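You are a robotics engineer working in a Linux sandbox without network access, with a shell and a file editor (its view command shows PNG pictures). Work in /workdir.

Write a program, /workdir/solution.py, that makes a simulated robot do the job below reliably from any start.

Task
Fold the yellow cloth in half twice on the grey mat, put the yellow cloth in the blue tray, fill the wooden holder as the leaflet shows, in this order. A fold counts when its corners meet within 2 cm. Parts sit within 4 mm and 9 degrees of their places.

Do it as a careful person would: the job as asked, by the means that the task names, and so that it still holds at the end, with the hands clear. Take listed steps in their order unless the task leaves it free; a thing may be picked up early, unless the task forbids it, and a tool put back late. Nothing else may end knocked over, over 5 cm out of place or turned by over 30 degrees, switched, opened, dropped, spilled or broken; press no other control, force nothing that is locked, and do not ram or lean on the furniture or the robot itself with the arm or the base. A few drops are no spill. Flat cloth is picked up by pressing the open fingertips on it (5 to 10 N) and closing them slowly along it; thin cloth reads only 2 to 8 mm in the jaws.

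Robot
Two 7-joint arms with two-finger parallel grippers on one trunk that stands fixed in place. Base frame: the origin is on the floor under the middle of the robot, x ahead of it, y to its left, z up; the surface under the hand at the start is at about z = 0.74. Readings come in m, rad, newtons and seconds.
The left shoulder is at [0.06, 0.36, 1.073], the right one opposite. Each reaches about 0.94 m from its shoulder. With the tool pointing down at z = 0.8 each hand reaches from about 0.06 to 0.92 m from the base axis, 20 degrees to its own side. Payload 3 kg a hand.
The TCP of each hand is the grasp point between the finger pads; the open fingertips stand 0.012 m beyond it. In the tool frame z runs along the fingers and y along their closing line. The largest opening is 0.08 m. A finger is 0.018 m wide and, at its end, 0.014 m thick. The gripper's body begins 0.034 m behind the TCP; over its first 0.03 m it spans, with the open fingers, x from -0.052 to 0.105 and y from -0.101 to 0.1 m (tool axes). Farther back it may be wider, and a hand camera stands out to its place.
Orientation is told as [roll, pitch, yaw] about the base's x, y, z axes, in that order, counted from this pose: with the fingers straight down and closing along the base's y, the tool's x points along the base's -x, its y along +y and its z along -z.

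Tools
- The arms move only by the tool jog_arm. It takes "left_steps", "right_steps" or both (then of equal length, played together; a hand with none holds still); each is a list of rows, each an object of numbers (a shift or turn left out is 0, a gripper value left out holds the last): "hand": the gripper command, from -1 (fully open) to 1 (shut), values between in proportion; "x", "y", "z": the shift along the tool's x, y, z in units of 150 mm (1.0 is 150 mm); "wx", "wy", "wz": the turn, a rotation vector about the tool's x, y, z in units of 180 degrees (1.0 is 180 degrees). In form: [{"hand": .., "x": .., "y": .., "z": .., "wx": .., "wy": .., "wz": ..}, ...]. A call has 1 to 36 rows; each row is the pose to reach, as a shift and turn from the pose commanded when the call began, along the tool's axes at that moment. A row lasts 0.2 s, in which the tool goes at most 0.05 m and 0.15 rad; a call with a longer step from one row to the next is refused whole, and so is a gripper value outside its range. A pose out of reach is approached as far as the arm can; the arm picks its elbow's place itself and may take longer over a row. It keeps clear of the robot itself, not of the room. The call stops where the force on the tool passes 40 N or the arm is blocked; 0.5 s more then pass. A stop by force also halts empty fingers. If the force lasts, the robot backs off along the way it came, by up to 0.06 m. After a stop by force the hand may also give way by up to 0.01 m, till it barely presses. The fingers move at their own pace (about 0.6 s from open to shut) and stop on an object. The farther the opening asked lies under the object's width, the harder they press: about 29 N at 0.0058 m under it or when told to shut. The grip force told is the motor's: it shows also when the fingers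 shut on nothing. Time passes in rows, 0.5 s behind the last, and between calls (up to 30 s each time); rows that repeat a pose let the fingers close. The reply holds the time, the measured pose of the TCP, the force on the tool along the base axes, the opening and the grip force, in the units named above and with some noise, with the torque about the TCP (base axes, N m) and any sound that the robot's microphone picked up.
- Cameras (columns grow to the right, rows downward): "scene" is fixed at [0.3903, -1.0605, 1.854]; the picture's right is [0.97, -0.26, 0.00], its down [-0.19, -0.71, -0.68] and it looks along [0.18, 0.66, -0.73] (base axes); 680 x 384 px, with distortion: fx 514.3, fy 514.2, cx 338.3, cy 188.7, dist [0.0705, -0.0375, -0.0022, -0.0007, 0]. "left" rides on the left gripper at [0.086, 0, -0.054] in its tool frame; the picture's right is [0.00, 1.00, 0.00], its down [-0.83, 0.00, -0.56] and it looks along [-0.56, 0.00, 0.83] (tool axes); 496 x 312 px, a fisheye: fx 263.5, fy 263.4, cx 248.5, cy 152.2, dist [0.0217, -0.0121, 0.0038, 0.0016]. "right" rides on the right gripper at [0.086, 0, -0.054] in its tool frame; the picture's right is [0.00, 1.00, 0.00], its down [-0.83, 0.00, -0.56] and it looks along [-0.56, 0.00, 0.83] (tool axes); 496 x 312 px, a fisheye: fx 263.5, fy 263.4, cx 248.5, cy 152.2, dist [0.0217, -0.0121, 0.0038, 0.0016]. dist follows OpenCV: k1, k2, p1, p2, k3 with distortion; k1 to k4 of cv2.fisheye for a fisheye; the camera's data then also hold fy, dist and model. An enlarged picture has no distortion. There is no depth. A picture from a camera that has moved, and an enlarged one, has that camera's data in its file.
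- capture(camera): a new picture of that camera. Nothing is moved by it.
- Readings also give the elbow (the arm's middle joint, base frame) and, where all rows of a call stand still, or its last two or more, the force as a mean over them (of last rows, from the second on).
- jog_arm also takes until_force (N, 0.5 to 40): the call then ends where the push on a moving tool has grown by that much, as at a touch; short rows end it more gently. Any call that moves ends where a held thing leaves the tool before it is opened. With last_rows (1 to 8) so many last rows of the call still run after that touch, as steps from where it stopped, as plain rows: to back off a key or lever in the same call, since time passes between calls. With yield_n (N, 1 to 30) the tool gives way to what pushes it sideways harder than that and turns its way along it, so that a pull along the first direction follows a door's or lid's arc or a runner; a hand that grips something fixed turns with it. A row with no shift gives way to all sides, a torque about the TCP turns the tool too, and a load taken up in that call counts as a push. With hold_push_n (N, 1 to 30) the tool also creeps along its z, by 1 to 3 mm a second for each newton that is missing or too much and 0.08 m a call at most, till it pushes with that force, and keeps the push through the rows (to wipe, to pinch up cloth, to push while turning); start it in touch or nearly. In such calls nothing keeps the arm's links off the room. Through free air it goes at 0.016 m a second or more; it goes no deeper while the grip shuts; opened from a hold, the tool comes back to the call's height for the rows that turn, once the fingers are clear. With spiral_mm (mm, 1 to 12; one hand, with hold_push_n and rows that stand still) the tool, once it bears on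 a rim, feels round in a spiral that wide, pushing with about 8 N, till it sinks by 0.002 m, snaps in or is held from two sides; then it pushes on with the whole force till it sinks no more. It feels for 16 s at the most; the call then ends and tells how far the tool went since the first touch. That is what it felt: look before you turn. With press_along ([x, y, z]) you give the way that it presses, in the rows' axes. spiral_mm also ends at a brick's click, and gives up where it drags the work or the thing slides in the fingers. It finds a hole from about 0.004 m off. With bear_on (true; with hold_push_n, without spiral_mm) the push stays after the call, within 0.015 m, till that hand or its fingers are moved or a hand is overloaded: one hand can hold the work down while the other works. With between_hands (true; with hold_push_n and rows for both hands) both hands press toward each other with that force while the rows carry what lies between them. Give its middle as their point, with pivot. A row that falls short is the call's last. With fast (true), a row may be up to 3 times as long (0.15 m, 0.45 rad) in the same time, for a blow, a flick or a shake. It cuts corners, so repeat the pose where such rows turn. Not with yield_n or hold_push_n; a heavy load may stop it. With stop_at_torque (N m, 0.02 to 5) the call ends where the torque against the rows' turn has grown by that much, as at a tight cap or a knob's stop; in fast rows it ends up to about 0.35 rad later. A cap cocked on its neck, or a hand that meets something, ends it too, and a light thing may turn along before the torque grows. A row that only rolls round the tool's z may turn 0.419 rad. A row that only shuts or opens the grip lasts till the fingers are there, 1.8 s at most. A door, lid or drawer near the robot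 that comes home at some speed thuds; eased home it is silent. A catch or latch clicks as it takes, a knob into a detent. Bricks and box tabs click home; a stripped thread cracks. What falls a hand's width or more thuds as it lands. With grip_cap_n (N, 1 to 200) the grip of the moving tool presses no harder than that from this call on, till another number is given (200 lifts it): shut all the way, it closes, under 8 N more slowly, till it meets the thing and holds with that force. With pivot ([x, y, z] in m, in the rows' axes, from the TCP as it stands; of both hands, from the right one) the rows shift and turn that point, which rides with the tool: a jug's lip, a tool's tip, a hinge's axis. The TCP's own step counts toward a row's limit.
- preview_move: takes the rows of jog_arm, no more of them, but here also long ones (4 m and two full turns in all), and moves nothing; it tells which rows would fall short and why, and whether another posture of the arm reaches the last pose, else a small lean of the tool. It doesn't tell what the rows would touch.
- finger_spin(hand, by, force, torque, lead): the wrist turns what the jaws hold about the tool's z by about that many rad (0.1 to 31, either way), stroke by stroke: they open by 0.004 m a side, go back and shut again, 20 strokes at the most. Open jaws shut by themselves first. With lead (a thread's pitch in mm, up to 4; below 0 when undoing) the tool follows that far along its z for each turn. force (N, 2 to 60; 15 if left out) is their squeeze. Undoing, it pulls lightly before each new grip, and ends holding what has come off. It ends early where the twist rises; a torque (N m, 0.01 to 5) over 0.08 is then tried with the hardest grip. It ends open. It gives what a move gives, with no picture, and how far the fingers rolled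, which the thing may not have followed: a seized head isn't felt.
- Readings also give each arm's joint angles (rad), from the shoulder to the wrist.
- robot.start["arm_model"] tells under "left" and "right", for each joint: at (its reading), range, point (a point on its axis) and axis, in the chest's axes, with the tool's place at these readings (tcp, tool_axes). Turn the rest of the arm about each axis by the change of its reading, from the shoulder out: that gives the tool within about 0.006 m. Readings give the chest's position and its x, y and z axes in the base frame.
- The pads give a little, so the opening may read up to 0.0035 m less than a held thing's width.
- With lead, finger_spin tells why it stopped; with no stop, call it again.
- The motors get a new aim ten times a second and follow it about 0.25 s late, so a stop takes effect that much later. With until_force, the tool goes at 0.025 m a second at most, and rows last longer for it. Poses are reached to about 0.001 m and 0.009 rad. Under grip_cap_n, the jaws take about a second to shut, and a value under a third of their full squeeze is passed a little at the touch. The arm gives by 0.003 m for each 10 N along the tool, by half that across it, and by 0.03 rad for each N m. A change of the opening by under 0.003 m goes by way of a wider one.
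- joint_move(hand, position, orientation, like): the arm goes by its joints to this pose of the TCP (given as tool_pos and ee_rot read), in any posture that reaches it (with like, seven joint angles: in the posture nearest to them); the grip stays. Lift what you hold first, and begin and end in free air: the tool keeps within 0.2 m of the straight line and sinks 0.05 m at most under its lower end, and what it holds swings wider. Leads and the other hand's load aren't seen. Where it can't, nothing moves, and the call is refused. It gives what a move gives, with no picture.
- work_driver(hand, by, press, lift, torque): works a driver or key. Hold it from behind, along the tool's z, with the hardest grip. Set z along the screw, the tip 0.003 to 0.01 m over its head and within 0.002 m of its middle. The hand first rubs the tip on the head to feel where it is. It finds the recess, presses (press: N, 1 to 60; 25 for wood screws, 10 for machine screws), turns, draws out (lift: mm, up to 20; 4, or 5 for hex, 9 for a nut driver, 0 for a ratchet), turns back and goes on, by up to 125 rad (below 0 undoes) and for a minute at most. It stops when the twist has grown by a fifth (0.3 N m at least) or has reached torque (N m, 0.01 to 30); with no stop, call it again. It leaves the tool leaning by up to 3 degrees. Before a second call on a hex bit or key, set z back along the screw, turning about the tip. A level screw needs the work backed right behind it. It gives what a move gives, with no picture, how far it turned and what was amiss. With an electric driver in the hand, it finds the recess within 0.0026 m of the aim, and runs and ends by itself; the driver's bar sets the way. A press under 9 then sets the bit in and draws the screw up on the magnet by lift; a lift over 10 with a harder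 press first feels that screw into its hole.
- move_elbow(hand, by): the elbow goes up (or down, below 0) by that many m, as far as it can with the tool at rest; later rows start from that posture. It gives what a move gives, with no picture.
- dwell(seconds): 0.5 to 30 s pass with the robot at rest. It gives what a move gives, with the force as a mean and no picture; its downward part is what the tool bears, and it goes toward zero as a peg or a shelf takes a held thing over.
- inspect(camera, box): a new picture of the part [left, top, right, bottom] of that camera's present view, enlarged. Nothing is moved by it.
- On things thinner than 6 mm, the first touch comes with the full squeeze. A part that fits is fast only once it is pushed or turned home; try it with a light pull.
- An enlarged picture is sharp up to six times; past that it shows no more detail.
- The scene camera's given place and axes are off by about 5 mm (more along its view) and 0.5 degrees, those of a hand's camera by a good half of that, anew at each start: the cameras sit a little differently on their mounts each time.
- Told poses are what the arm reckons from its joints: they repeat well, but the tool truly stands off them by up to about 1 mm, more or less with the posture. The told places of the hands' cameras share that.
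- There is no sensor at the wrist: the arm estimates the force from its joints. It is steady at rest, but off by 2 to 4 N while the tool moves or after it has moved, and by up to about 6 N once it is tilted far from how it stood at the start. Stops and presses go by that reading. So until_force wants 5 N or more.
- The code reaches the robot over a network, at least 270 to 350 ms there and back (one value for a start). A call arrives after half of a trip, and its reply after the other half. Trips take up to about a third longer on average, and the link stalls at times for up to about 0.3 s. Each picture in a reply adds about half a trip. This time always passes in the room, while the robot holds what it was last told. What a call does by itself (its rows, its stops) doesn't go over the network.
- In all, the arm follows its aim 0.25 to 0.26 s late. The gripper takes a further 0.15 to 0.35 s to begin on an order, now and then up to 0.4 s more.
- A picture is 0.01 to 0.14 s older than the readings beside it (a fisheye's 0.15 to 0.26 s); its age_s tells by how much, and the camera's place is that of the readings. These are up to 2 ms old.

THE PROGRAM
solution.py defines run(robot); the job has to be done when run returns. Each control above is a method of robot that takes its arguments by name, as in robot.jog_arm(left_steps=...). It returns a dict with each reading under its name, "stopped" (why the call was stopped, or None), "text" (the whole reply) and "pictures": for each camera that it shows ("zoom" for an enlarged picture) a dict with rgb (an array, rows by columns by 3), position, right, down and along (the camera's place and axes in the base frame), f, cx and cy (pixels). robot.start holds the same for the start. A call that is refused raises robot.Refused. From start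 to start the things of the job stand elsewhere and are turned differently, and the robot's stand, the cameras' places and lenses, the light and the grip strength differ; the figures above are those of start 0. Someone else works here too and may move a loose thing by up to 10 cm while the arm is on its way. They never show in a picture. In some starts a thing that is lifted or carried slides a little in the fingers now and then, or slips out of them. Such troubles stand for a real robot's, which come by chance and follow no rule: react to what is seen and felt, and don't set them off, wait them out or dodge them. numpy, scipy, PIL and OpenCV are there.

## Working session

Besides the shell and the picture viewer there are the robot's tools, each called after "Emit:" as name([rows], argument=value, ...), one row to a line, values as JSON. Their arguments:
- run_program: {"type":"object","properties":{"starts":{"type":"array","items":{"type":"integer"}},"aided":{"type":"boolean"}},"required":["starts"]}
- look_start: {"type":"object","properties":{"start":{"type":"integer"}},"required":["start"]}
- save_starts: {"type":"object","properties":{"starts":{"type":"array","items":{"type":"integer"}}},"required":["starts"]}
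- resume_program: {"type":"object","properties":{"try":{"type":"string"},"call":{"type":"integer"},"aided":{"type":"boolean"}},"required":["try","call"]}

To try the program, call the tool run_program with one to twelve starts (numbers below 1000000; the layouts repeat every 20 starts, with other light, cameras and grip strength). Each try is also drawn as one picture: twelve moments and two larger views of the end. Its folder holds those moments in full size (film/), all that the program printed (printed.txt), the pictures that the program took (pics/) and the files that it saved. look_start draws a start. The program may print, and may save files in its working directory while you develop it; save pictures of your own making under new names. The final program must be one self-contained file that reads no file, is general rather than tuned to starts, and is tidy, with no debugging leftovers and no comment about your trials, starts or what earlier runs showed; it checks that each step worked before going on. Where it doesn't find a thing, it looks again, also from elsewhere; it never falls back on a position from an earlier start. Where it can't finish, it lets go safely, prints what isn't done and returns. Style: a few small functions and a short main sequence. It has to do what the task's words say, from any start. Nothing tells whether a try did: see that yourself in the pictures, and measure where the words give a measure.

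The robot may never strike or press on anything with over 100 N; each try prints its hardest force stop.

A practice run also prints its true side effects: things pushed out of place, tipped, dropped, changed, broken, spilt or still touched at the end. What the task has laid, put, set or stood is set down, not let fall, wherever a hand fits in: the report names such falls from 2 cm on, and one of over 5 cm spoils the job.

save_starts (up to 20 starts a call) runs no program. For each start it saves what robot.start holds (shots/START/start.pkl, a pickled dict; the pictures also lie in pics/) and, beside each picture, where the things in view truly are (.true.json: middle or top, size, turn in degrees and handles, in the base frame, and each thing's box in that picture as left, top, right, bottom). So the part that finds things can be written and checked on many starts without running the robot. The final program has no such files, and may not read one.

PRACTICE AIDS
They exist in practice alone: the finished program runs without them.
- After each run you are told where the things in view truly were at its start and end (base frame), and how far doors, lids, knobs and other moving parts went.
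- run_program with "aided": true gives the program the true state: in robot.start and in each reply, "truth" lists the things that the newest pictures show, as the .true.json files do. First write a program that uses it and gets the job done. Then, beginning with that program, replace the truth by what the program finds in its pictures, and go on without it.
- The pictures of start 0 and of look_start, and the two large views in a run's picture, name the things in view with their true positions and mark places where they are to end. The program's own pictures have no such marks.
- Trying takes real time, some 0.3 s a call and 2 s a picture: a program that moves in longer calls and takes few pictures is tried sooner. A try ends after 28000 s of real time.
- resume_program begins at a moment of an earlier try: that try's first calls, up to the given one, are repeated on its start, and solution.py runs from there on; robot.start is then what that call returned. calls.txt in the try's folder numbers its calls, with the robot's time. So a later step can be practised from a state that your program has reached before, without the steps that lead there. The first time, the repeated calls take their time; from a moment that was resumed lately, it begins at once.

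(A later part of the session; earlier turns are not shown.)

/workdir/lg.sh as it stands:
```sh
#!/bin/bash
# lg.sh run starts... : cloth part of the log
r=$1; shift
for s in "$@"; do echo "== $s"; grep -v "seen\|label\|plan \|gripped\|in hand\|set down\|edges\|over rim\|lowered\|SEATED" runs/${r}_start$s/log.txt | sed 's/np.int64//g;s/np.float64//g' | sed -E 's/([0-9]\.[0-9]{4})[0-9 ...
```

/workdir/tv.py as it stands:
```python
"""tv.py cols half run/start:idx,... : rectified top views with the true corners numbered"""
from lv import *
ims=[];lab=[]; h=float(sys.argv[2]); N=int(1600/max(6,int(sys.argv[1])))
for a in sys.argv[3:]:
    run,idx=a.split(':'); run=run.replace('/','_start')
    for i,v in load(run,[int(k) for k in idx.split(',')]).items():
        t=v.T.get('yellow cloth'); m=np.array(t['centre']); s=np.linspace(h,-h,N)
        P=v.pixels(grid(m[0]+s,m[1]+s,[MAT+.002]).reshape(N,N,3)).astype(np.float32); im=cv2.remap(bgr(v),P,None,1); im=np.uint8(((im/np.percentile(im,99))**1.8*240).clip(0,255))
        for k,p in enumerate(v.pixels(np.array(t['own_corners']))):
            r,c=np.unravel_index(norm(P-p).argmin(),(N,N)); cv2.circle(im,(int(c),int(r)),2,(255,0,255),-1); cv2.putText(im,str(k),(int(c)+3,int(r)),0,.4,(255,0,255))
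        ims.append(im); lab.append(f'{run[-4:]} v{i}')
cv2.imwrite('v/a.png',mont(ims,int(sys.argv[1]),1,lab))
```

Emit:
run_program(starts=[2360,2361,2362,2364,2366,2367,2368,2370,2372,2377,2410,2401], aided=true)

```text
start 2360: the program ran to its end; ended at 180 s after 85 calls; force stops 0; side effects: none; picture: runs/050_start2360/film.png
truly, at the start (base frame, m): yellow cloth middle [0.63, 0.097, 0.755], its own corners [[0.652, 0.12, 0.741], [0.682, 0.06, 0.741], [0.52, 0.056, 0.741], [0.588, 0.225, 0.743]], 27% lying open; grey mat top [0.78, 0.045, 0.74], turned -90.0 degrees; cloth tray top [0.591, 0.392, 0.744], turned -106.0 degrees; finger cot jar middle [0.632, -0.468, 0.769], turned -78.0 degrees; cleaner bottle middle [0.516, -0.148, 0.79], turned -97.0 degrees; oil bottle middle [0.49, -0.287, 0.787], turned -133.0 degrees; dusting brush middle [0.547, -0.328, 0.787], turned -91.0 degrees; deburring stone middle [0.575, -0.149, 0.777], turned -40.0 degrees; wooden holder middle [0.705, -0.285, 0.754], turned -90.0 degrees; blue tray middle [0.591, 0.392, 0.754], turned -106.0 degrees; leaflet middle [0.964, -0.347, 0.873], turned -80.0 degrees
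truly, at the end (base frame, m): yellow cloth middle [0.636, 0.097, 0.744], its own corners [[0.491, 0.069, 0.747], [0.487, 0.014, 0.747], [0.774, -0.022, 0.747], [0.666, 0.145, 0.75]], 56% lying open; grey mat top [0.78, 0.045, 0.74], turned -90.0 degrees; cloth tray top [0.591, 0.392, 0.744], turned -106.0 degrees; finger cot jar middle [0.632, -0.468, 0.769], turned -78.0 degrees; cleaner bottle middle [0.571, -0.246, 0.79], turned -97.0 degrees; oil bottle middle [0.49, -0.287, 0.787], turned -133.0 degrees; dusting brush middle [0.547, -0.328, 0.787], turned -91.0 degrees; deburring stone middle [0.54, -0.415, 0.777], turned -119.0 degrees; wooden holder middle [0.705, -0.285, 0.754], turned -90.0 degrees; blue tray middle [0.591, 0.392, 0.754], turned -106.0 degrees

start 2361: the program ran to its end; ended at 178 s after 95 calls; force stops 0; side effects: none; picture: runs/050_start2361/film.png
truly, at the start (base frame, m): yellow cloth middle [0.671, 0.027, 0.755], its own corners [[0.684, 0.049, 0.741], [0.73, -0.003, 0.741], [0.573, -0.042, 0.741], [0.593, 0.153, 0.741]], 33% lying open; grey mat top [0.83, 0.045, 0.74], turned -90.0 degrees; cloth tray top [0.809, 0.371, 0.744], turned -60.0 degrees; finger cot jar middle [0.766, -0.073, 0.769], turned 50.0 degrees; cleaner bottle middle [0.549, -0.289, 0.79], turned 106.0 degrees; oil bottle middle [0.519, -0.123, 0.787], turned -96.0 degrees; dusting brush middle [0.633, -0.369, 0.787], turned -100.0 degrees; deburring stone middle [0.546, -0.211, 0.777], turned -104.0 degrees; wooden holder middle [0.755, -0.285, 0.754], turned -90.0 degrees; blue tray middle [0.809, 0.371, 0.754], turned -60.0 degrees
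truly, at the end (base frame, m): yellow cloth middle [0.643, 0.071, 0.744], its own corners [[0.505, 0.212, 0.741], [0.531, -0.08, 0.75], [0.674, -0.061, 0.741], [0.696, 0.213, 0.743]], 73% lying open; grey mat top [0.83, 0.045, 0.74], turned -90.0 degrees; cloth tray top [0.809, 0.371, 0.744], turned -60.0 degrees; finger cot jar middle [0.757, -0.466, 0.769], turned 50.0 degrees; cleaner bottle middle [0.549, -0.289, 0.79], turned 106.0 degrees; oil bottle middle [0.629, -0.236, 0.787], turned -96.0 degrees; dusting brush middle [0.633, -0.369, 0.787], turned -100.0 degrees; deburring stone middle [0.546, -0.211, 0.777], turned -104.0 degrees; wooden holder middle [0.755, -0.285, 0.754], turned -90.0 degrees; leaflet middle [0.969, -0.244, 0.873], turned -76.0 degrees

start 2362: the program ran to its end; ended at 185 s after 96 calls; force stops 0; side effects: none; picture: runs/050_start2362/film.png
truly, at the start (base frame, m): yellow cloth middle [0.775, 0.117, 0.758], its own corners [[0.789, 0.141, 0.745], [0.832, 0.084, 0.741], [0.676, 0.083, 0.741], [0.699, 0.249, 0.742]], 34% lying open; grey mat top [0.93, 0.095, 0.74], turned -90.0 degrees; cloth tray top [0.784, 0.411, 0.744], turned -67.0 degrees; finger cot jar middle [0.678, -0.413, 0.769], turned 155.0 degrees; cleaner bottle middle [0.667, -0.159, 0.79], turned 149.0 degrees; oil bottle middle [0.81, -0.373, 0.787], turned -108.0 degrees; dusting brush middle [0.653, -0.237, 0.787], turned -105.0 degrees; deburring stone middle [0.745, -0.16, 0.777], turned -38.0 degrees; blue tray middle [0.784, 0.411, 0.754], turned -67.0 degrees
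truly, at the end (base frame, m): yellow cloth middle [0.764, 0.067, 0.744], its own corners [[0.613, 0.206, 0.741], [0.647, -0.085, 0.748], [0.858, -0.019, 0.743], [0.832, 0.214, 0.744]], 80% lying open; grey mat top [0.93, 0.095, 0.74], turned -90.0 degrees; cloth tray top [0.784, 0.411, 0.744], turned -67.0 degrees; finger cot jar middle [0.678, -0.413, 0.769], turned 155.0 degrees; cleaner bottle middle [0.712, -0.315, 0.79], turned 149.0 degrees; oil bottle middle [0.81, -0.373, 0.787], turned -108.0 degrees; dusting brush middle [0.653, -0.237, 0.787], turned -105.0 degrees; deburring stone middle [0.731, -0.225, 0.777], turned -60.0 degrees; wooden holder middle [0.855, -0.235, 0.754], turned -90.0 degrees; blue tray middle [0.784, 0.411, 0.754], turned -67.0 degrees

start 2364: the program ran to its end; ended at 192 s after 104 calls; force stops 0; side effects: none; picture: runs/050_start2364/film.png
truly, at the start (base frame, m): yellow cloth middle [0.791, 0.09, 0.76], its own corners [[0.798, 0.121, 0.743], [0.859, 0.069, 0.741], [0.714, 0.002, 0.741], [0.701, 0.204, 0.741]], 32% lying open; grey mat top [0.93, 0.095, 0.74], turned -90.0 degrees; cloth tray top [0.787, 0.4, 0.744], turned -93.0 degrees; finger cot jar middle [0.867, -0.399, 0.769], turned -125.0 degrees; cleaner bottle middle [0.632, -0.199, 0.79], turned -25.0 degrees; oil bottle middle [0.695, -0.168, 0.787], turned 44.0 degrees; dusting brush middle [0.741, -0.327, 0.787], turned -81.0 degrees; deburring stone middle [0.787, -0.079, 0.777], turned -64.0 degrees; wooden holder middle [0.855, -0.235, 0.754], turned -90.0 degrees
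truly, at the end (base frame, m): yellow cloth middle [0.772, 0.097, 0.741], its own corners [[0.602, 0.215, 0.744], [0.668, -0.069, 0.751], [0.891, -0.028, 0.754], [0.845, 0.261, 0.744]], 90% lying open; grey mat top [0.93, 0.095, 0.74], turned -90.0 degrees; cloth tray top [0.787, 0.4, 0.744], turned -93.0 degrees; finger cot jar middle [0.867, -0.399, 0.769], turned -125.0 degrees; cleaner bottle middle [0.632, -0.199, 0.79], turned -25.0 degrees; oil bottle middle [0.684, -0.397, 0.787], turned 44.0 degrees; dusting brush middle [0.741, -0.327, 0.787], turned -81.0 degrees; deburring stone middle [0.705, -0.257, 0.777], turned 91.0 degrees; wooden holder middle [0.855, -0.235, 0.754], turned -90.0 degrees; blue tray middle [0.787, 0.4, 0.754], turned -93.0 degrees

start 2366: the program ran to its end; ended at 250 s after 129 calls; force stops 0; side effects: none; picture: runs/050_start2366/film.png
truly, at the start (base frame, m): yellow cloth middle [0.64, 0.078, 0.758], its own corners [[0.64, 0.116, 0.741], [0.697, 0.065, 0.741], [0.604, -0.036, 0.741], [0.52, 0.16, 0.741]], 31% lying open; grey mat top [0.78, 0.045, 0.74], turned -90.0 degrees; cloth tray top [0.605, 0.34, 0.744], turned -59.0 degrees; finger cot jar middle [0.555, -0.152, 0.769], turned 34.0 degrees; cleaner bottle middle [0.673, -0.115, 0.79], turned -2.0 degrees; oil bottle middle [0.476, -0.438, 0.787], turned 72.0 degrees; dusting brush middle [0.514, -0.22, 0.787], turned -96.0 degrees; deburring stone middle [0.593, -0.254, 0.777], turned -91.0 degrees; wooden holder middle [0.705, -0.285, 0.754], turned -90.0 degrees; blue tray middle [0.605, 0.34, 0.754], turned -59.0 degrees
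truly, at the end (base frame, m): yellow cloth middle [0.64, 0.014, 0.742], its own corners [[0.479, 0.147, 0.741], [0.519, -0.143, 0.75], [0.758, -0.118, 0.766], [0.724, 0.153, 0.768]], 89% lying open; grey mat top [0.78, 0.045, 0.74], turned -90.0 degrees; cloth tray top [0.605, 0.34, 0.744], turned -59.0 degrees; finger cot jar middle [0.58, -0.454, 0.769], turned 34.0 degrees; cleaner bottle middle [0.568, -0.344, 0.79], turned -3.0 degrees; oil bottle middle [0.476, -0.438, 0.787], turned 72.0 degrees; dusting brush middle [0.489, -0.294, 0.787], turned -155.0 degrees; deburring stone middle [0.679, -0.454, 0.777], turned -90.0 degrees; wooden holder middle [0.705, -0.285, 0.754], turned -90.0 degrees; blue tray middle [0.605, 0.34, 0.754], turned -59.0 degrees

start 2367: the program ran to its end; ended at 165 s after 87 calls; force stops 0; side effects: none; picture: runs/050_start2367/film.png
truly, at the start (base frame, m): yellow cloth middle [0.714, 0.106, 0.758], its own corners [[0.72, 0.129, 0.743], [0.766, 0.077, 0.741], [0.625, 0.044, 0.741], [0.611, 0.206, 0.742]], 29% lying open; grey mat top [0.88, 0.045, 0.74], turned -90.0 degrees; cloth tray top [0.828, 0.415, 0.744], turned -122.0 degrees; finger cot jar middle [0.589, -0.444, 0.769], turned 74.0 degrees; cleaner bottle middle [0.813, -0.14, 0.79], turned 68.0 degrees; oil bottle middle [0.731, -0.444, 0.787], turned 56.0 degrees; dusting brush middle [0.674, -0.264, 0.787], turned -123.0 degrees; deburring stone middle [0.719, -0.153, 0.777], turned -35.0 degrees
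truly, at the end (base frame, m): yellow cloth middle [0.733, 0.103, 0.743], its own corners [[0.563, 0.226, 0.741], [0.622, -0.062, 0.751], [0.844, -0.014, 0.771], [0.845, 0.265, 0.757]], 91% lying open; grey mat top [0.88, 0.045, 0.74], turned -90.0 degrees; cloth tray top [0.828, 0.415, 0.744], turned -122.0 degrees; finger cot jar middle [0.589, -0.444, 0.769], turned 74.0 degrees; cleaner bottle middle [0.635, -0.187, 0.79], turned 68.0 degrees; oil bottle middle [0.731, -0.444, 0.787], turned 56.0 degrees; dusting brush middle [0.674, -0.264, 0.787], turned -123.0 degrees; deburring stone middle [0.719, -0.153, 0.777], turned -35.0 degrees; wooden holder middle [0.805, -0.285, 0.754], turned -90.0 degrees; blue tray middle [0.828, 0.415, 0.754], turned -122.0 degrees

start 2368: the program ran to its end; ended at 193 s after 97 calls; force stops 0; side effects: none; picture: runs/050_start2368/film.png
truly, at the start (base frame, m): yellow cloth middle [0.729, 0.059, 0.759], its own corners [[0.727, 0.076, 0.741], [0.78, 0.031, 0.741], [0.643, -0.009, 0.741], [0.636, 0.174, 0.742]], 32% lying open; grey mat top [0.88, -0.005, 0.74], turned -90.0 degrees; cloth tray top [0.856, 0.309, 0.744], turned -110.0 degrees; finger cot jar middle [0.745, -0.555, 0.769], turned 74.0 degrees; cleaner bottle middle [0.795, -0.193, 0.79], turned -109.0 degrees; oil bottle middle [0.703, -0.251, 0.787], turned -80.0 degrees; dusting brush middle [0.63, -0.351, 0.787], turned -70.0 degrees; deburring stone middle [0.635, -0.225, 0.777], turned -59.0 degrees
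truly, at the end (base frame, m): yellow cloth middle [0.722, 0.018, 0.742], its own corners [[0.564, 0.155, 0.741], [0.603, -0.132, 0.75], [0.829, -0.112, 0.745], [0.798, 0.165, 0.745]], 84% lying open; grey mat top [0.88, -0.005, 0.74], turned -90.0 degrees; cloth tray top [0.856, 0.309, 0.744], turned -110.0 degrees; finger cot jar middle [0.745, -0.555, 0.769], turned 74.0 degrees; cleaner bottle middle [0.664, -0.438, 0.79], turned -109.0 degrees; oil bottle middle [0.703, -0.251, 0.787], turned -80.0 degrees; dusting brush middle [0.63, -0.351, 0.787], turned -70.0 degrees; deburring stone middle [0.594, -0.277, 0.777], turned -90.0 degrees; wooden holder middle [0.805, -0.335, 0.754], turned -90.0 degrees

start 2370: the program ran to its end; ended at 171 s after 84 calls; force stops 1, the hardest at 40 N; side effects: none; picture: runs/050_start2370/film.png
truly, at the start (base frame, m): yellow cloth middle [0.545, 0.014, 0.757], its own corners [[0.543, 0.035, 0.741], [0.598, 0.002, 0.741], [0.456, -0.066, 0.741], [0.435, 0.106, 0.741]], 31% lying open; grey mat top [0.73, 0.045, 0.74], turned -90.0 degrees; cloth tray top [0.653, 0.371, 0.744], turned -89.0 degrees; finger cot jar middle [0.489, -0.409, 0.769], turned -170.0 degrees; cleaner bottle middle [0.465, -0.264, 0.79], turned -43.0 degrees; oil bottle middle [0.421, -0.466, 0.787], turned 9.0 degrees; dusting brush middle [0.538, -0.341, 0.787], turned -114.0 degrees; deburring stone middle [0.567, -0.164, 0.777], turned -81.0 degrees; wooden holder middle [0.655, -0.285, 0.754], turned -90.0 degrees
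truly, at the end (base frame, m): yellow cloth middle [0.572, 0.069, 0.742], its own corners [[0.412, 0.208, 0.741], [0.442, -0.086, 0.748], [0.73, -0.047, 0.754], [0.701, 0.222, 0.755]], 97% lying open; grey mat top [0.73, 0.045, 0.74], turned -90.0 degrees; cloth tray top [0.653, 0.371, 0.744], turned -89.0 degrees; finger cot jar middle [0.489, -0.409, 0.769], turned -170.0 degrees; cleaner bottle middle [0.465, -0.264, 0.79], turned -43.0 degrees; oil bottle middle [0.421, -0.466, 0.787], turned 9.0 degrees; dusting brush middle [0.538, -0.341, 0.787], turned -114.0 degrees; deburring stone middle [0.579, -0.454, 0.777], turned -91.0 degrees; wooden holder middle [0.655, -0.285, 0.754], turned -90.0 degrees; leaflet middle [0.913, -0.302, 0.873], turned -98.0 degrees; blue tray middle [0.653, 0.371, 0.754], turned -89.0 degrees

start 2372: the program ran to its end; ended at 222 s after 115 calls; force stops 0; side effects: none; picture: runs/050_start2372/film.png
truly, at the start (base frame, m): yellow cloth middle [0.711, 0.052, 0.759], its own corners [[0.722, 0.07, 0.743], [0.762, 0.009, 0.741], [0.62, -0.003, 0.741], [0.635, 0.169, 0.742]], 27% lying open; grey mat top [0.83, -0.005, 0.74], turned -90.0 degrees; cloth tray top [0.773, 0.286, 0.744], turned -117.0 degrees; finger cot jar middle [0.751, -0.512, 0.769], turned -23.0 degrees; cleaner bottle middle [0.692, -0.118, 0.79], turned -15.0 degrees; oil bottle middle [0.53, -0.117, 0.787], turned -54.0 degrees; dusting brush middle [0.63, -0.419, 0.787], turned -73.0 degrees; deburring stone middle [0.709, -0.173, 0.777], turned -43.0 degrees; blue tray middle [0.773, 0.286, 0.754], turned -117.0 degrees; wooden holder middle [0.755, -0.335, 0.754], turned -90.0 degrees
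truly, at the end (base frame, m): yellow cloth middle [0.677, -0.022, 0.742], its own corners [[0.518, 0.113, 0.741], [0.557, -0.178, 0.748], [0.78, -0.155, 0.758], [0.745, 0.117, 0.766]], 88% lying open; grey mat top [0.83, -0.005, 0.74], turned -90.0 degrees; cloth tray top [0.773, 0.286, 0.744], turned -117.0 degrees; finger cot jar middle [0.751, -0.512, 0.769], turned -23.0 degrees; cleaner bottle middle [0.616, -0.316, 0.79], turned -15.0 degrees; oil bottle middle [0.585, -0.496, 0.787], turned -54.0 degrees; dusting brush middle [0.63, -0.419, 0.787], turned -73.0 degrees; deburring stone middle [0.546, -0.376, 0.777], turned -89.0 degrees; wooden holder middle [0.755, -0.335, 0.754], turned -90.0 degrees; blue tray middle [0.773, 0.286, 0.754], turned -117.0 degrees

start 2377: the program ran to its end; ended at 227 s after 119 calls; force stops 0; side effects: none; picture: runs/050_start2377/film.png
truly, at the start (base frame, m): yellow cloth middle [0.644, 0.007, 0.756], its own corners [[0.649, 0.033, 0.741], [0.706, -0.012, 0.741], [0.589, -0.092, 0.741], [0.523, 0.083, 0.743]], 30% lying open; grey mat top [0.78, -0.005, 0.74], turned -90.0 degrees; cloth tray top [0.73, 0.315, 0.744], turned -117.0 degrees; finger cot jar middle [0.519, -0.325, 0.769], turned 79.0 degrees; cleaner bottle middle [0.563, -0.173, 0.79], turned -77.0 degrees; oil bottle middle [0.549, -0.232, 0.787], turned -41.0 degrees; dusting brush middle [0.616, -0.432, 0.787], turned -69.0 degrees; deburring stone middle [0.483, -0.187, 0.777], turned -75.0 degrees; blue tray middle [0.73, 0.315, 0.754], turned -117.0 degrees; wooden holder middle [0.705, -0.335, 0.754], turned -90.0 degrees
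truly, at the end (base frame, m): yellow cloth middle [0.621, 0.019, 0.742], its own corners [[0.455, 0.141, 0.741], [0.511, -0.145, 0.752], [0.742, -0.113, 0.747], [0.678, 0.176, 0.743]], 86% lying open; grey mat top [0.78, -0.005, 0.74], turned -90.0 degrees; cloth tray top [0.73, 0.315, 0.744], turned -117.0 degrees; finger cot jar middle [0.519, -0.325, 0.769], turned 79.0 degrees; cleaner bottle middle [0.54, -0.483, 0.79], turned -77.0 degrees; oil bottle middle [0.738, -0.514, 0.787], turned -41.0 degrees; dusting brush middle [0.616, -0.432, 0.787], turned -69.0 degrees; deburring stone middle [0.651, -0.513, 0.777], turned 61.0 degrees; wooden holder middle [0.705, -0.335, 0.754], turned -90.0 degrees; leaflet middle [0.924, -0.24, 0.873], turned -75.0 degrees; blue tray middle [0.73, 0.315, 0.754], turned -117.0 degrees

start 2410: the program ran to its end; ended at 172 s after 84 calls; force stops 1, the hardest at 40 N; side effects: none; picture: runs/050_start2410/film.png
truly, at the start (base frame, m): yellow cloth middle [0.545, 0.014, 0.757], its own corners [[0.543, 0.034, 0.741], [0.598, 0.002, 0.741], [0.456, -0.066, 0.741], [0.435, 0.106, 0.741]], 31% lying open; grey mat top [0.73, 0.045, 0.74], turned -90.0 degrees; cloth tray top [0.653, 0.371, 0.744], turned -89.0 degrees; finger cot jar middle [0.489, -0.409, 0.769], turned -170.0 degrees; cleaner bottle middle [0.465, -0.264, 0.79], turned -43.0 degrees; oil bottle middle [0.421, -0.466, 0.787], turned 9.0 degrees; dusting brush middle [0.538, -0.342, 0.787], turned -114.0 degrees; deburring stone middle [0.567, -0.164, 0.777], turned -81.0 degrees; wooden holder middle [0.655, -0.285, 0.754], turned -90.0 degrees; blue tray middle [0.653, 0.371, 0.754], turned -89.0 degrees; leaflet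 middle [0.913, -0.302, 0.873], turned -98.0 degrees
truly, at the end (base frame, m): yellow cloth middle [0.571, 0.07, 0.743], its own corners [[0.41, 0.198, 0.741], [0.455, -0.091, 0.751], [0.682, -0.056, 0.769], [0.657, 0.226, 0.743]], 87% lying open; grey mat top [0.73, 0.045, 0.74], turned -90.0 degrees; cloth tray top [0.653, 0.371, 0.744], turned -89.0 degrees; finger cot jar middle [0.489, -0.409, 0.769], turned -170.0 degrees; cleaner bottle middle [0.465, -0.264, 0.79], turned -43.0 degrees; oil bottle middle [0.421, -0.466, 0.787], turned 9.0 degrees; dusting brush middle [0.538, -0.342, 0.787], turned -114.0 degrees; deburring stone middle [0.578, -0.457, 0.777], turned -89.0 degrees; wooden holder middle [0.655, -0.285, 0.754], turned -90.0 degrees; leaflet middle [0.913, -0.302, 0.873], turned -98.0 degrees; blue tray middle [0.653, 0.371, 0.754], turned -89.0 degrees

start 2401: the program ran to its end; ended at 180 s after 95 calls; force stops 0; side effects: none; picture: runs/050_start2401/film.png
truly, at the start (base frame, m): yellow cloth middle [0.671, 0.027, 0.755], its own corners [[0.684, 0.049, 0.741], [0.73, -0.003, 0.741], [0.573, -0.042, 0.741], [0.593, 0.153, 0.741]], 33% lying open; grey mat top [0.83, 0.045, 0.74], turned -90.0 degrees; cloth tray top [0.809, 0.371, 0.744], turned -60.0 degrees; finger cot jar middle [0.766, -0.073, 0.769], turned 50.0 degrees; cleaner bottle middle [0.549, -0.289, 0.79], turned 106.0 degrees; oil bottle middle [0.519, -0.123, 0.787], turned -96.0 degrees; dusting brush middle [0.633, -0.369, 0.787], turned -100.0 degrees; deburring stone middle [0.546, -0.211, 0.777], turned -104.0 degrees; wooden holder middle [0.755, -0.285, 0.754], turned -90.0 degrees; leaflet middle [0.969, -0.244, 0.873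], turned -76.0 degrees
truly, at the end (base frame, m): yellow cloth middle [0.657, 0.078, 0.743], its own corners [[0.517, 0.227, 0.741], [0.533, -0.067, 0.75], [0.74, -0.075, 0.747], [0.701, 0.203, 0.755]], 78% lying open; grey mat top [0.83, 0.045, 0.74], turned -90.0 degrees; cloth tray top [0.809, 0.371, 0.744], turned -60.0 degrees; finger cot jar middle [0.679, -0.467, 0.769], turned 49.0 degrees; cleaner bottle middle [0.549, -0.289, 0.79], turned 106.0 degrees; oil bottle middle [0.627, -0.237, 0.787], turned -96.0 degrees; dusting brush middle [0.633, -0.369, 0.787], turned -100.0 degrees; deburring stone middle [0.546, -0.211, 0.777], turned -104.0 degrees; wooden holder middle [0.755, -0.285, 0.754], turned -90.0 degrees; leaflet middle [0.969, -0.244, 0.873], turned -76.0 degrees
```

```bash
cd /workdir; python3 sm.py 050; cat t36.py; python3 t36.py 050 sweep; grep -h "pass \|span " runs/050_start{2360,2361,2370,2364}/log.txt | cut -c1-150; tail -14 runs/050_start2370/joints.txt | cut -c1-290; grep STOP runs/050_start2410/log.txt
```

```text
2360 v12:o0.27 SP v21:o0.54 SW v22:o0.56
2361 v12:o0.33 SP v21:o0.73 SW v22:o0.73
2362 v12:o0.34 SP v21:o0.72 SW v22:o0.8
2364 v12:o0.32 SP v21:o0.77 SW v22:o0.9
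2366 v18:o0.31 SP v27:o0.77 SW v28:o0.89
2367 v9:o0.29 SP STOP@84 v18:o0.78 SW v19:o0.91
2368 v12:o0.32 SP v21:o0.8 SW v22:o0.84
2370 v9:o0.31 SP v18:o0.89 SW STOP@157 v19:o0.97
2372 v15:o0.27 SP v24:o0.76 SW v25:o0.88
2377 v15:o0.3 SP v24:o0.73 SW v25:o0.86
2401 v12:o0.33 SP v21:o0.75 SW v22:o0.78
2410 v9:o0.31 SP v18:o0.76 SW STOP@158 v19:o0.87
import sys,glob,re,os
a=[]
for d in sorted(glob.glob(f'runs/{sys.argv[1]}_*')):
    L=open(d+'/log.txt').readlines(); vi=lambda l:int(l.split(']')[0].split('v')[1])
    for i,l in enumerate(L):
        if 'STEP '+sys.argv[2] in l:
            p=[x for x in L[:i] if 'LOOK' in x][-1]; n=[x for x in L[i:] if 'LOOK' in x]
            if n: a.append(d[5:].replace('_start','/')+f':{vi(p)},{vi(n[0])}')
os.system('python3 tv.py 8 0.2 '+' '.join(a))
[120 v14] span 0.1455324325386561 | 508,99,87 575,13,85 558,-23,348 547,157,267 top 357 open 0.12 d 109 193 292
[122 v15] pass (-0.025, np.float64(1.0904)) | 323,98,94 379,14,86 396,-23,349 386,156,265 top 357 open 0.11 d 101 191 292
[126 v16] pass (-0.03, 0.79) | 345,89,-213 400,7,-215 388,-21,49 372,153,-34 top 58 open 0.12 d 99 192 287
[129 v17] pass (0.08, 0.79) | 374,83,-150 417,24,-163 500,-21,48 443,153,13 top 56 open 0.22 d 74 186 257
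[131 v18] pass (0.19, 0.8) | 400,77,-39 415,26,-51 610,-23,59 555,149,12 top 67 open 0.45 d 54 178 252
[130 v14] span 0.22978813306296608 | 614,199,71 656,-31,85 612,-71,336 619,219,340 top 352 open 0.1 d 234 258 378
[132 v15] pass (-0.025, np.float64(1.0908)) | 420,200,73 461,-29,83 449,-71,337 456,218,339 top 351 open 0.15 d 233 258 379
[136 v16] pass (-0.03, 0.79) | 431,201,-228 481,-29,-216 442,-69,37 447,220,40 top 53 open 0.11 d 236 259 378
[138 v17] pass (0.08, 0.79) | 474,209,-177 466,-54,-160 552,-70,37 560,217,39 top 51 open 0.33 d 216 233 360
[140 v18] pass (0.19, 0.8) | 464,212,-58 470,-68,-41 663,-70,47 670,218,49 top 62 open 0.67 d 212 232 361
[109 v11] span 0.22877819433420796 | 504,197,71 559,-35,94 507,-42,352 520,225,338 top 354 open 0.1 d 240 263 369
[111 v12] pass (-0.025, np.float64(1.0904)) | 305,197,75 389,-27,91 342,-42,351 355,225,338 top 353 open 0.15 d 240 265 367
[115 v13] pass (-0.03, 0.79) | 327,200,-229 386,-50,-208 337,-42,54 350,224,39 top 55 open 0.12 d 258 267 372
[118 v14] pass (0.08, 0.79) | 365,205,-177 376,-71,-146 446,-40,51 460,223,38 top 54 open 0.33 d 211 236 357
[120 v15] pass (0.19, 0.8) | 354,209,-59 367,-79,-28 557,-39,60 570,223,48 top 64 open 0.68 d 213 241 372
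[142 v14] span 0.25337512275911134 | 700,219,75 709,-14,109 709,-29,342 720,265,344 top 366 open 0.12 d 233 236 365
[144 v15] pass (-0.025, np.float64(1.0901)) | 512,221,77 521,-10,113 546,-28,342 557,265,343 top 365 open 0.13 d 231 234 365
[148 v16] pass (-0.03, 0.79) | 532,221,-225 543,-13,-190 539,-27,44 548,266,45 top 67 open 0.12 d 234 237 366
[150 v17] pass (0.08, 0.79) | 562,214,-172 548,22,-131 652,-29,43 661,263,43 top 65 open 0.33 d 197 209 337
[153 v18] pass (0.19, 0.8) | 553,219,-57 559,20,-13 760,-28,54 770,263,54 top 77 open 0.64 d 204 217 341
108.6 111.0 [] l [0.3552, 0.2059, 1.0898] [0.394, -0.709, 0.042, 2.67, 0.113, 1.176, -1.189] [0.4, -1.3, -1.8] r [0.3558, -0.0254, 1.089] [0.463, -0.377, 0.339, 2.412, 0.211, 1.031, -0.888] [0.4, 2.0, -0.2] 
111.0 115.0 [] l [0.3501, 0.205, 0.7903] [0.494, 0.162, 0.136, 2.883, 0.764, 0.065, -1.705] [1.1, -1.0, -0.7] r [0.35, -0.0242, 0.7904] [0.543, 0.332, 0.257, 2.597, -0.162, 0.164, -0.632] [-0.8, 0.3, 0.3] 
115.0 117.5 [] l [0.4602, 0.2043, 0.79] [0.513, 0.302, -0.086, 2.604, 0.471, 0.225, -1.6] [0.2, -1.5, -1.3] r [0.4597, -0.0247, 0.7899] [0.414, 0.461, 0.244, 2.337, -0.117, 0.302, -0.826] [-0.6, 0.3, -1.3] 
117.5 120.0 [] l [0.5697, 0.2046, 0.8] [0.482, 0.454, -0.169, 2.269, 0.4, 0.428, -1.606] [0.3, -0.6, -0.3] r [0.5708, -0.0247, 0.7998] [0.328, 0.611, 0.237, 2.007, -0.12, 0.496, -0.942] [-0.8, 0.9, 0.9] 
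120.0 122.5 [] l [0.5694, 0.2047, 0.9146] [0.534, 0.185, -0.25, 2.29, 0.208, 0.66, -1.443] [0.4, -0.8, -1.2] r [0.5699, -0.0238, 0.9147] [0.281, 0.38, 0.3, 2.016, -0.056, 0.723, -0.967] [0.2, 0.4, -0.7] 
122.5 126.5 [] l [0.6772, 0.2036, 0.77] [0.408, 0.733, -0.171, 1.848, 0.37, 0.574, -1.599] [0.1, -0.8, 0.0] r [0.6765, -0.0232, 0.771] [0.297, 0.887, 0.222, 1.571, -0.145, 0.66, -1.033] [-0.2, 1.5, 0.7] 
126.5 140.0 [] l [0.6767, 0.2042, 0.8083] [0.44, 0.651, -0.209, 1.876, 0.361, 0.632, -1.587] [1.2, 1.2, -1.4] r [0.6764, -0.0233, 0.808] [0.284, 0.812, 0.236, 1.597, -0.136, 0.71, -1.033] [0.1, -0.4, -0.5] 
140.0 145.2 [] l [0.4488, 0.0915, 1.0198] [0.719, -0.042, -0.162, 2.222, 0.141, 1.185, 0.487] [0.8, 1.2, -0.4] r [0.5497, -0.2089, 1.0209] [0.061, -0.047, 0.237, 2.26, 0.014, 0.927, -1.279] [-0.5, -0.1, -0.2] 
145.2 152.6 [] l [0.4829, 0.1942, 0.7662] [-0.367, 0.531, 0.595, 2.445, -0.878, 0.374, -0.442] [0.4, 1.0, -1.4] r [0.498, 0.0747, 0.7656] [0.515, 0.719, 0.264, 1.911, -0.339, 0.559, -0.693] [-1.6, -0.2, 0.0] 
152.6 154.7 ['until_force'] l [0.4837, 0.1951, 0.7543] [-0.333, 0.562, 0.552, 2.426, -0.916, 0.356, -0.414] [0.1, -0.1, 2.4] r [0.498, 0.0747, 0.7656] [0.515, 0.719, 0.264, 1.909, -0.339, 0.559, -0.693] [-1.2, 0.8, 0.2] stopped in row 6 (left hand): the force on the tool changed 
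154.7 156.9 ['hold_push_n', 'bear_on'] l [0.483, 0.1953, 0.7548] [-0.333, 0.56, 0.553, 2.428, -0.915, 0.358, -0.414] [-0.1, -0.1, 0.7] r [0.4979, 0.0747, 0.7657] [0.515, 0.719, 0.264, 1.909, -0.339, 0.559, -0.693] [-0.2, 1.1, 0.3] stopped in row 5 (left hand): the force on the tool passed 
156.9 163.4 [] l [0.4838, 0.1955, 0.7542] [-0.335, 0.56, 0.552, 2.426, -0.915, 0.356, -0.415] [-0.1, -0.1, 0.9] r [0.5177, -0.0831, 0.7947] [0.223, 0.489, 0.29, 2.246, -0.328, 0.449, -0.92] [0.0, -1.1, -0.7] 
163.4 165.1 [] l [0.4835, 0.195, 0.8108] [-0.496, 0.407, 0.756, 2.498, -0.696, 0.433, -0.576] [0.3, -0.4, -0.7] r [0.5184, -0.0825, 0.8112] [0.206, 0.45, 0.312, 2.253, -0.305, 0.48, -0.937] [-1.1, 0.9, 0.0] 
165.1 169.8 [] l [0.4808, 0.069, 1.0198] [-1.246, -0.473, 1.67, 2.047, 0.578, 1.368, 0.166] [-1.9, 0.6, -1.2] r [0.55, -0.2315, 1.0192] [-0.03, -0.063, 0.283, 2.285, 0.03, 0.918, -1.339] [-0.8, 0.1, -0.2] 
[158 v18] STOP stopped in row 5 (left hand): the force on the tool passed its limit at 40 N (the readings {'hold_push_n': 10, 'bear_on': True} [([-0.29, 0.55, 0.52, 2.429, -0.873, 0.34, -0.415], [-0.288, 0.546, 0.52, 2.431, -0.873, 0.342, -0.414], [0.4837, 0.1919, 0.7546], [0.4827, 0.1917, 0.7549], [-1.1, 0.9, -0.4], [-0.6, -0.2, 1.0])]
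```

View /workdir/v/a.png

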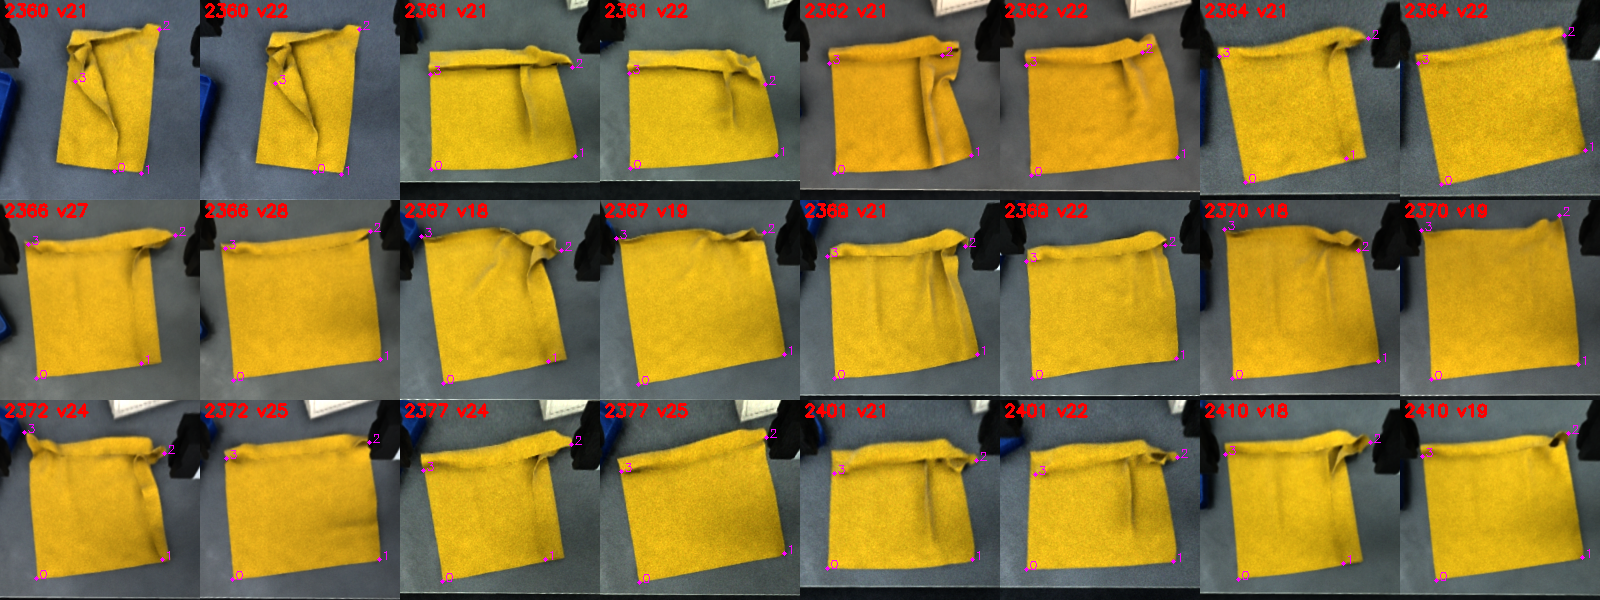

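```bash
cd /workdir; for s in 2361 2366 2367 2370 2410 2377 2360; do echo == $s; grep -B1 "bear_on" runs/050_start$s/joints.txt | cut -c1-140; done; grep -B12 "bear_on" runs/050_start2361/joints.txt | sed -E 's/\[[^]]*,[^]]*,[^]]*,[^]]*,[^]]*\]//g' | cut -c1-160; W=140 ./lg.sh 050 2361 2367 2360 | grep -v "pull\|pass "
```

```text
== 2361
160.5 162.6 ['until_force'] l [0.5756, 0.197, 0.7544] [-0.133, 0.632, 0.379, 2.182, -0.557, 0.419, -0.784] [-0.1, 0.9, 2.0] r [0.5862, 0.076
162.6 164.4 ['hold_push_n', 'bear_on'] l [0.5758, 0.197, 0.754] [-0.133, 0.634, 0.379, 2.18, -0.557, 0.419, -0.784] [-2.4, 2.5, 9.5] r [0.58
== 2366
231.6 233.8 ['until_force'] l [0.554, 0.1349, 0.7542] [-0.058, 0.649, 0.424, 2.166, -0.627, 0.443, -0.581] [0.4, 0.0, 0.6] r [0.569, 0.0158,
233.8 235.6 ['hold_push_n', 'bear_on'] l [0.5542, 0.1349, 0.7538] [-0.058, 0.653, 0.424, 2.164, -0.625, 0.447, -0.583] [-3.1, 2.1, 11.5] r [
== 2367
146.7 148.8 ['until_force'] l [0.6349, 0.2173, 0.7542] [-0.297, 0.773, 0.517, 1.976, -0.689, 0.572, -0.668] [-1.1, 0.5, 0.7] r [0.6607, 0.09
148.8 150.7 ['hold_push_n', 'bear_on'] l [0.635, 0.2172, 0.7538] [-0.297, 0.775, 0.515, 1.972, -0.688, 0.576, -0.668] [-3.8, 1.2, 9.7] r [0.
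== 2370
152.6 154.7 ['until_force'] l [0.4837, 0.1951, 0.7543] [-0.333, 0.562, 0.552, 2.426, -0.916, 0.356, -0.414] [0.1, -0.1, 2.4] r [0.498, 0.074
154.7 156.9 ['hold_push_n', 'bear_on'] l [0.483, 0.1953, 0.7548] [-0.333, 0.56, 0.553, 2.428, -0.915, 0.358, -0.414] [-0.1, -0.1, 0.7] r [0.
== 2410
153.8 155.9 ['until_force'] l [0.4837, 0.1919, 0.7546] [-0.29, 0.55, 0.52, 2.429, -0.873, 0.34, -0.415] [-1.1, 0.9, -0.4] r [0.5, 0.0719, 0.
155.9 158.2 ['hold_push_n', 'bear_on'] l [0.4827, 0.1917, 0.7549] [-0.288, 0.546, 0.52, 2.431, -0.873, 0.342, -0.414] [-0.6, -0.2, 1.0] r [0
== 2377
209.2 211.3 ['until_force'] l [0.5277, 0.134, 0.7537] [-0.026, 0.606, 0.4, 2.248, -0.609, 0.393, -0.489] [2.5, -0.3, 1.9] r [0.5498, 0.0155,
211.3 213.2 ['hold_push_n', 'bear_on'] l [0.5279, 0.1337, 0.7533] [-0.023, 0.606, 0.396, 2.246, -0.613, 0.393, -0.487] [-1.7, 0.7, 10.5] r [
== 2360
161.1 163.1 ['until_force'] l [0.5785, 0.1578, 0.7554] [-0.162, 0.691, 0.482, 2.11, -0.674, 0.497, -0.853] [-0.4, 0.5, 1.0] r [0.5644, 0.036
163.1 165.0 ['hold_push_n', 'bear_on'] l [0.5786, 0.1577, 0.7549] [-0.162, 0.693, 0.48, 2.108, -0.674, 0.497, -0.855] [-2.5, 1.3, 9.7] r [0.
127.7 128.7 [] l [0.6198, 0.1991, 1.0894]  [-1.4, -1.6, 0.8] r [0.62, -0.0296, 1.0901]  [0.3, 1.7, -0.6] 
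128.7 129.7 [] l [0.6198, 0.2015, 1.0908]  [-0.8, -4.4, 0.9] r [0.6195, -0.0317, 1.0896]  [1.8, 3.5, 0.8] 
129.7 131.9 [] l [0.4561, 0.2006, 1.0899]  [-0.6, -3.2, -0.5] r [0.4566, -0.0311, 1.0899]  [0.6, 2.1, -0.4] 
131.9 135.6 [] l [0.4475, 0.2021, 0.791]  [-0.5, -2.1, 1.9] r [0.4503, -0.0298, 0.7908]  [-2.0, 1.9, 0.3] 
135.6 137.9 [] l [0.5606, 0.1995, 0.7895]  [-1.1, -1.5, 1.5] r [0.5601, -0.03, 0.7909]  [-1.5, -1.3, 0.0] 
137.9 140.2 [] l [0.6707, 0.2006, 0.8002]  [-2.3, -1.4, -0.2] r [0.6694, -0.0296, 0.7996]  [-2.1, 0.6, 0.6] 
140.2 142.6 [] l [0.6689, 0.2, 0.9153]  [-0.1, -0.9, -0.2] r [0.6705, -0.0298, 0.9154]  [0.1, 0.2, -0.8] 
142.6 145.9 [] l [0.7205, 0.1994, 0.7701]  [-1.1, -0.6, 1.4] r [0.721, -0.0297, 0.7697]  [1.1, -1.0, 0.3] 
145.9 149.5 [] l [0.7206, 0.1997, 0.8077]  [-1.2, 1.1, 0.3] r [0.7204, -0.0298, 0.8065]  [-0.3, -1.1, -0.1] 
149.5 154.5 [] l [0.5516, 0.085, 1.0211]  [0.4, 0.5, 1.4] r [0.5586, -0.214, 1.0201]  [0.7, 0.1, -1.0] 
154.5 160.5 [] l [0.5749, 0.1961, 0.7657]  [-0.1, 0.4, 2.0] r [0.5872, 0.0765, 0.7659]  [0.5, -1.6, 2.7] 
160.5 162.6 ['until_force'] l [0.5756, 0.197, 0.7544]  [-0.1, 0.9, 2.0] r [0.5862, 0.0769, 0.7654]  [0.1, -1.1, 1.7] stopped in row 6 (left hand): the force on 
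162.6 164.4 ['hold_push_n', 'bear_on'] l [0.5758, 0.197, 0.754]  [-2.4, 2.5, 9.5] r [0.5862, 0.0768, 0.7655]  [0.6, -0.8, 2.0] 
== 2361
[86 v11] edge felt 0.4780 0.0020
[93 v12] LOOK [0.217 0.204] 0.0286 | 684,49,1 730,-3,1 573,-42,1 593,153,1 top 59 open 0.33 d 69 138 208
[93 v12] STEP spread
[108 v14] PINCH [0.0029, 0.0026] | 685,49,1 730,-3,1 585,-60,40 618,145,41 top 57 open 0.3 d 69 124 208
[130 v14] span 0.2297 | 614,199,71 656,-31,85 612,-71,336 619,219,340 top 352 open 0.1 d 234 258 378
[143 v20] drawn -0.0135 | 506,213,1 530,-74,10 664,-70,163 668,217,164 top 177 open 0.54 d 203 230 362
[154 v21] LOOK [0.244 0.293] 0.0642 | 506,213,1 531,-75,10 703,-66,14 696,214,3 top 37 open 0.73 d 172 190 342
[154 v21] STEP sweep
[171 v21] swept 0.3 [-6.0, 2.2, 15.8]
[177 v22] LOOK [0.236 0.3  ] 0.0631 | 505,212,1 531,-80,10 674,-61,1 696,213,3 top 34 open 0.73 d 145 191 336
== 2367
[57 v8] edge felt 0.5260 0.0039
[64 v9] LOOK [0.154 0.246] 0.0256 | 720,129,3 766,77,1 625,44,1 611,206,2 top 59 open 0.29 d 69 127 202
[64 v9] STEP spread
[80 v11] LAG [[-0.001, -0.001, 0.004, 0.006, 0.172, 0.004], [-0.0, 0.001, 0.004, 0.049, 0.225, 0.005]] [] {'left': array([  0.6375,   0.1847
[81 v11] PINCH [0.003, 0.0026] | 720,130,3 766,77,1 650,22,40 638,202,41 top 70 open 0.24 d 70 116 183
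[84 v11] STOP stopped in row 12 (left hand): the arm was blocked (arm near the other arm); the commanded {} [([0.166, 0.606, 0.117, 2.018, -
[110 v11] span 0.2300 | 663,238,69 668,3,100 661,-20,339 669,269,340 top 362 open 0.11 d 237 240 373
[123 v17] drawn -0.0090 | 550,224,1 600,18,3 713,-18,167 719,267,165 top 189 open 0.46 d 202 212 336
[141 v18] LOOK [0.299 0.267] 0.07 | 563,226,1 607,15,3 812,-2,23 845,265,17 top 31 open 0.78 d 207 216 345
[141 v18] STEP sweep
[157 v18] swept 0.285 [-2.6, 1.6, 9.7]
[159 v18] LAG [[0.001, 0.0, 0.005, -0.0, -0.068, 0.044], [-0.001, -0.0, 0.0, 0.0, 0.0, 0.0]] [] {'left': array([  0.635 ,   0.2172,   0.812 
[165 v19] LOOK [0.295 0.301] 0.0819 | 563,226,1 622,-62,11 844,-14,31 845,265,17 top 31 open 0.91 d 228 279 396
== 2360
[85 v11] edge felt 0.4320 -0.0016
[92 v12] LOOK [0.185 0.229] 0.0237 | 652,120,1 682,60,1 520,56,1 588,225,3 top 48 open 0.27 d 67 123 190
[92 v12] STEP spread
[108 v14] LAG [[0.0, 0.0, 0.003, 0.0, 0.0, 0.0], [0.0, 0.001, 0.004, 0.109, 0.193, 0.061]] [] {'left': array([   0.5999,    0.195 ,    0.795
[109 v14] PINCH [0.0023, 0.0026] | 653,119,1 681,60,1 532,31,51 609,212,1 top 60 open 0.22 d 65 103 203
[120 v14] span 0.1455 | 508,99,87 575,13,85 558,-23,348 547,157,267 top 357 open 0.12 d 109 193 292
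[133 v20] drawn -0.0210 | 471,70,8 465,17,8 609,-22,173 587,148,91 top 181 open 0.32 d 53 163 234
[156 v21] LOOK [0.182 0.301] 0.0487 | 491,70,8 488,16,7 774,-20,6 667,145,10 top 25 open 0.54 d 54 191 297
[156 v21] STEP sweep
[171 v21] swept 0.29 [-2.7, 1.0, 10.8]
[173 v21] LAG [[0.001, -0.0, 0.004, 0.0, -0.12, -0.044], [0.0, -0.001, 0.001, 0.0, 0.114, -0.013]] [] {'left': array([  0.5787,   0.1577,   
[179 v22] LOOK [0.184 0.299] 0.0491 | 491,69,7 487,14,7 774,-22,7 666,145,10 top 25 open 0.56 d 55 191 297
```

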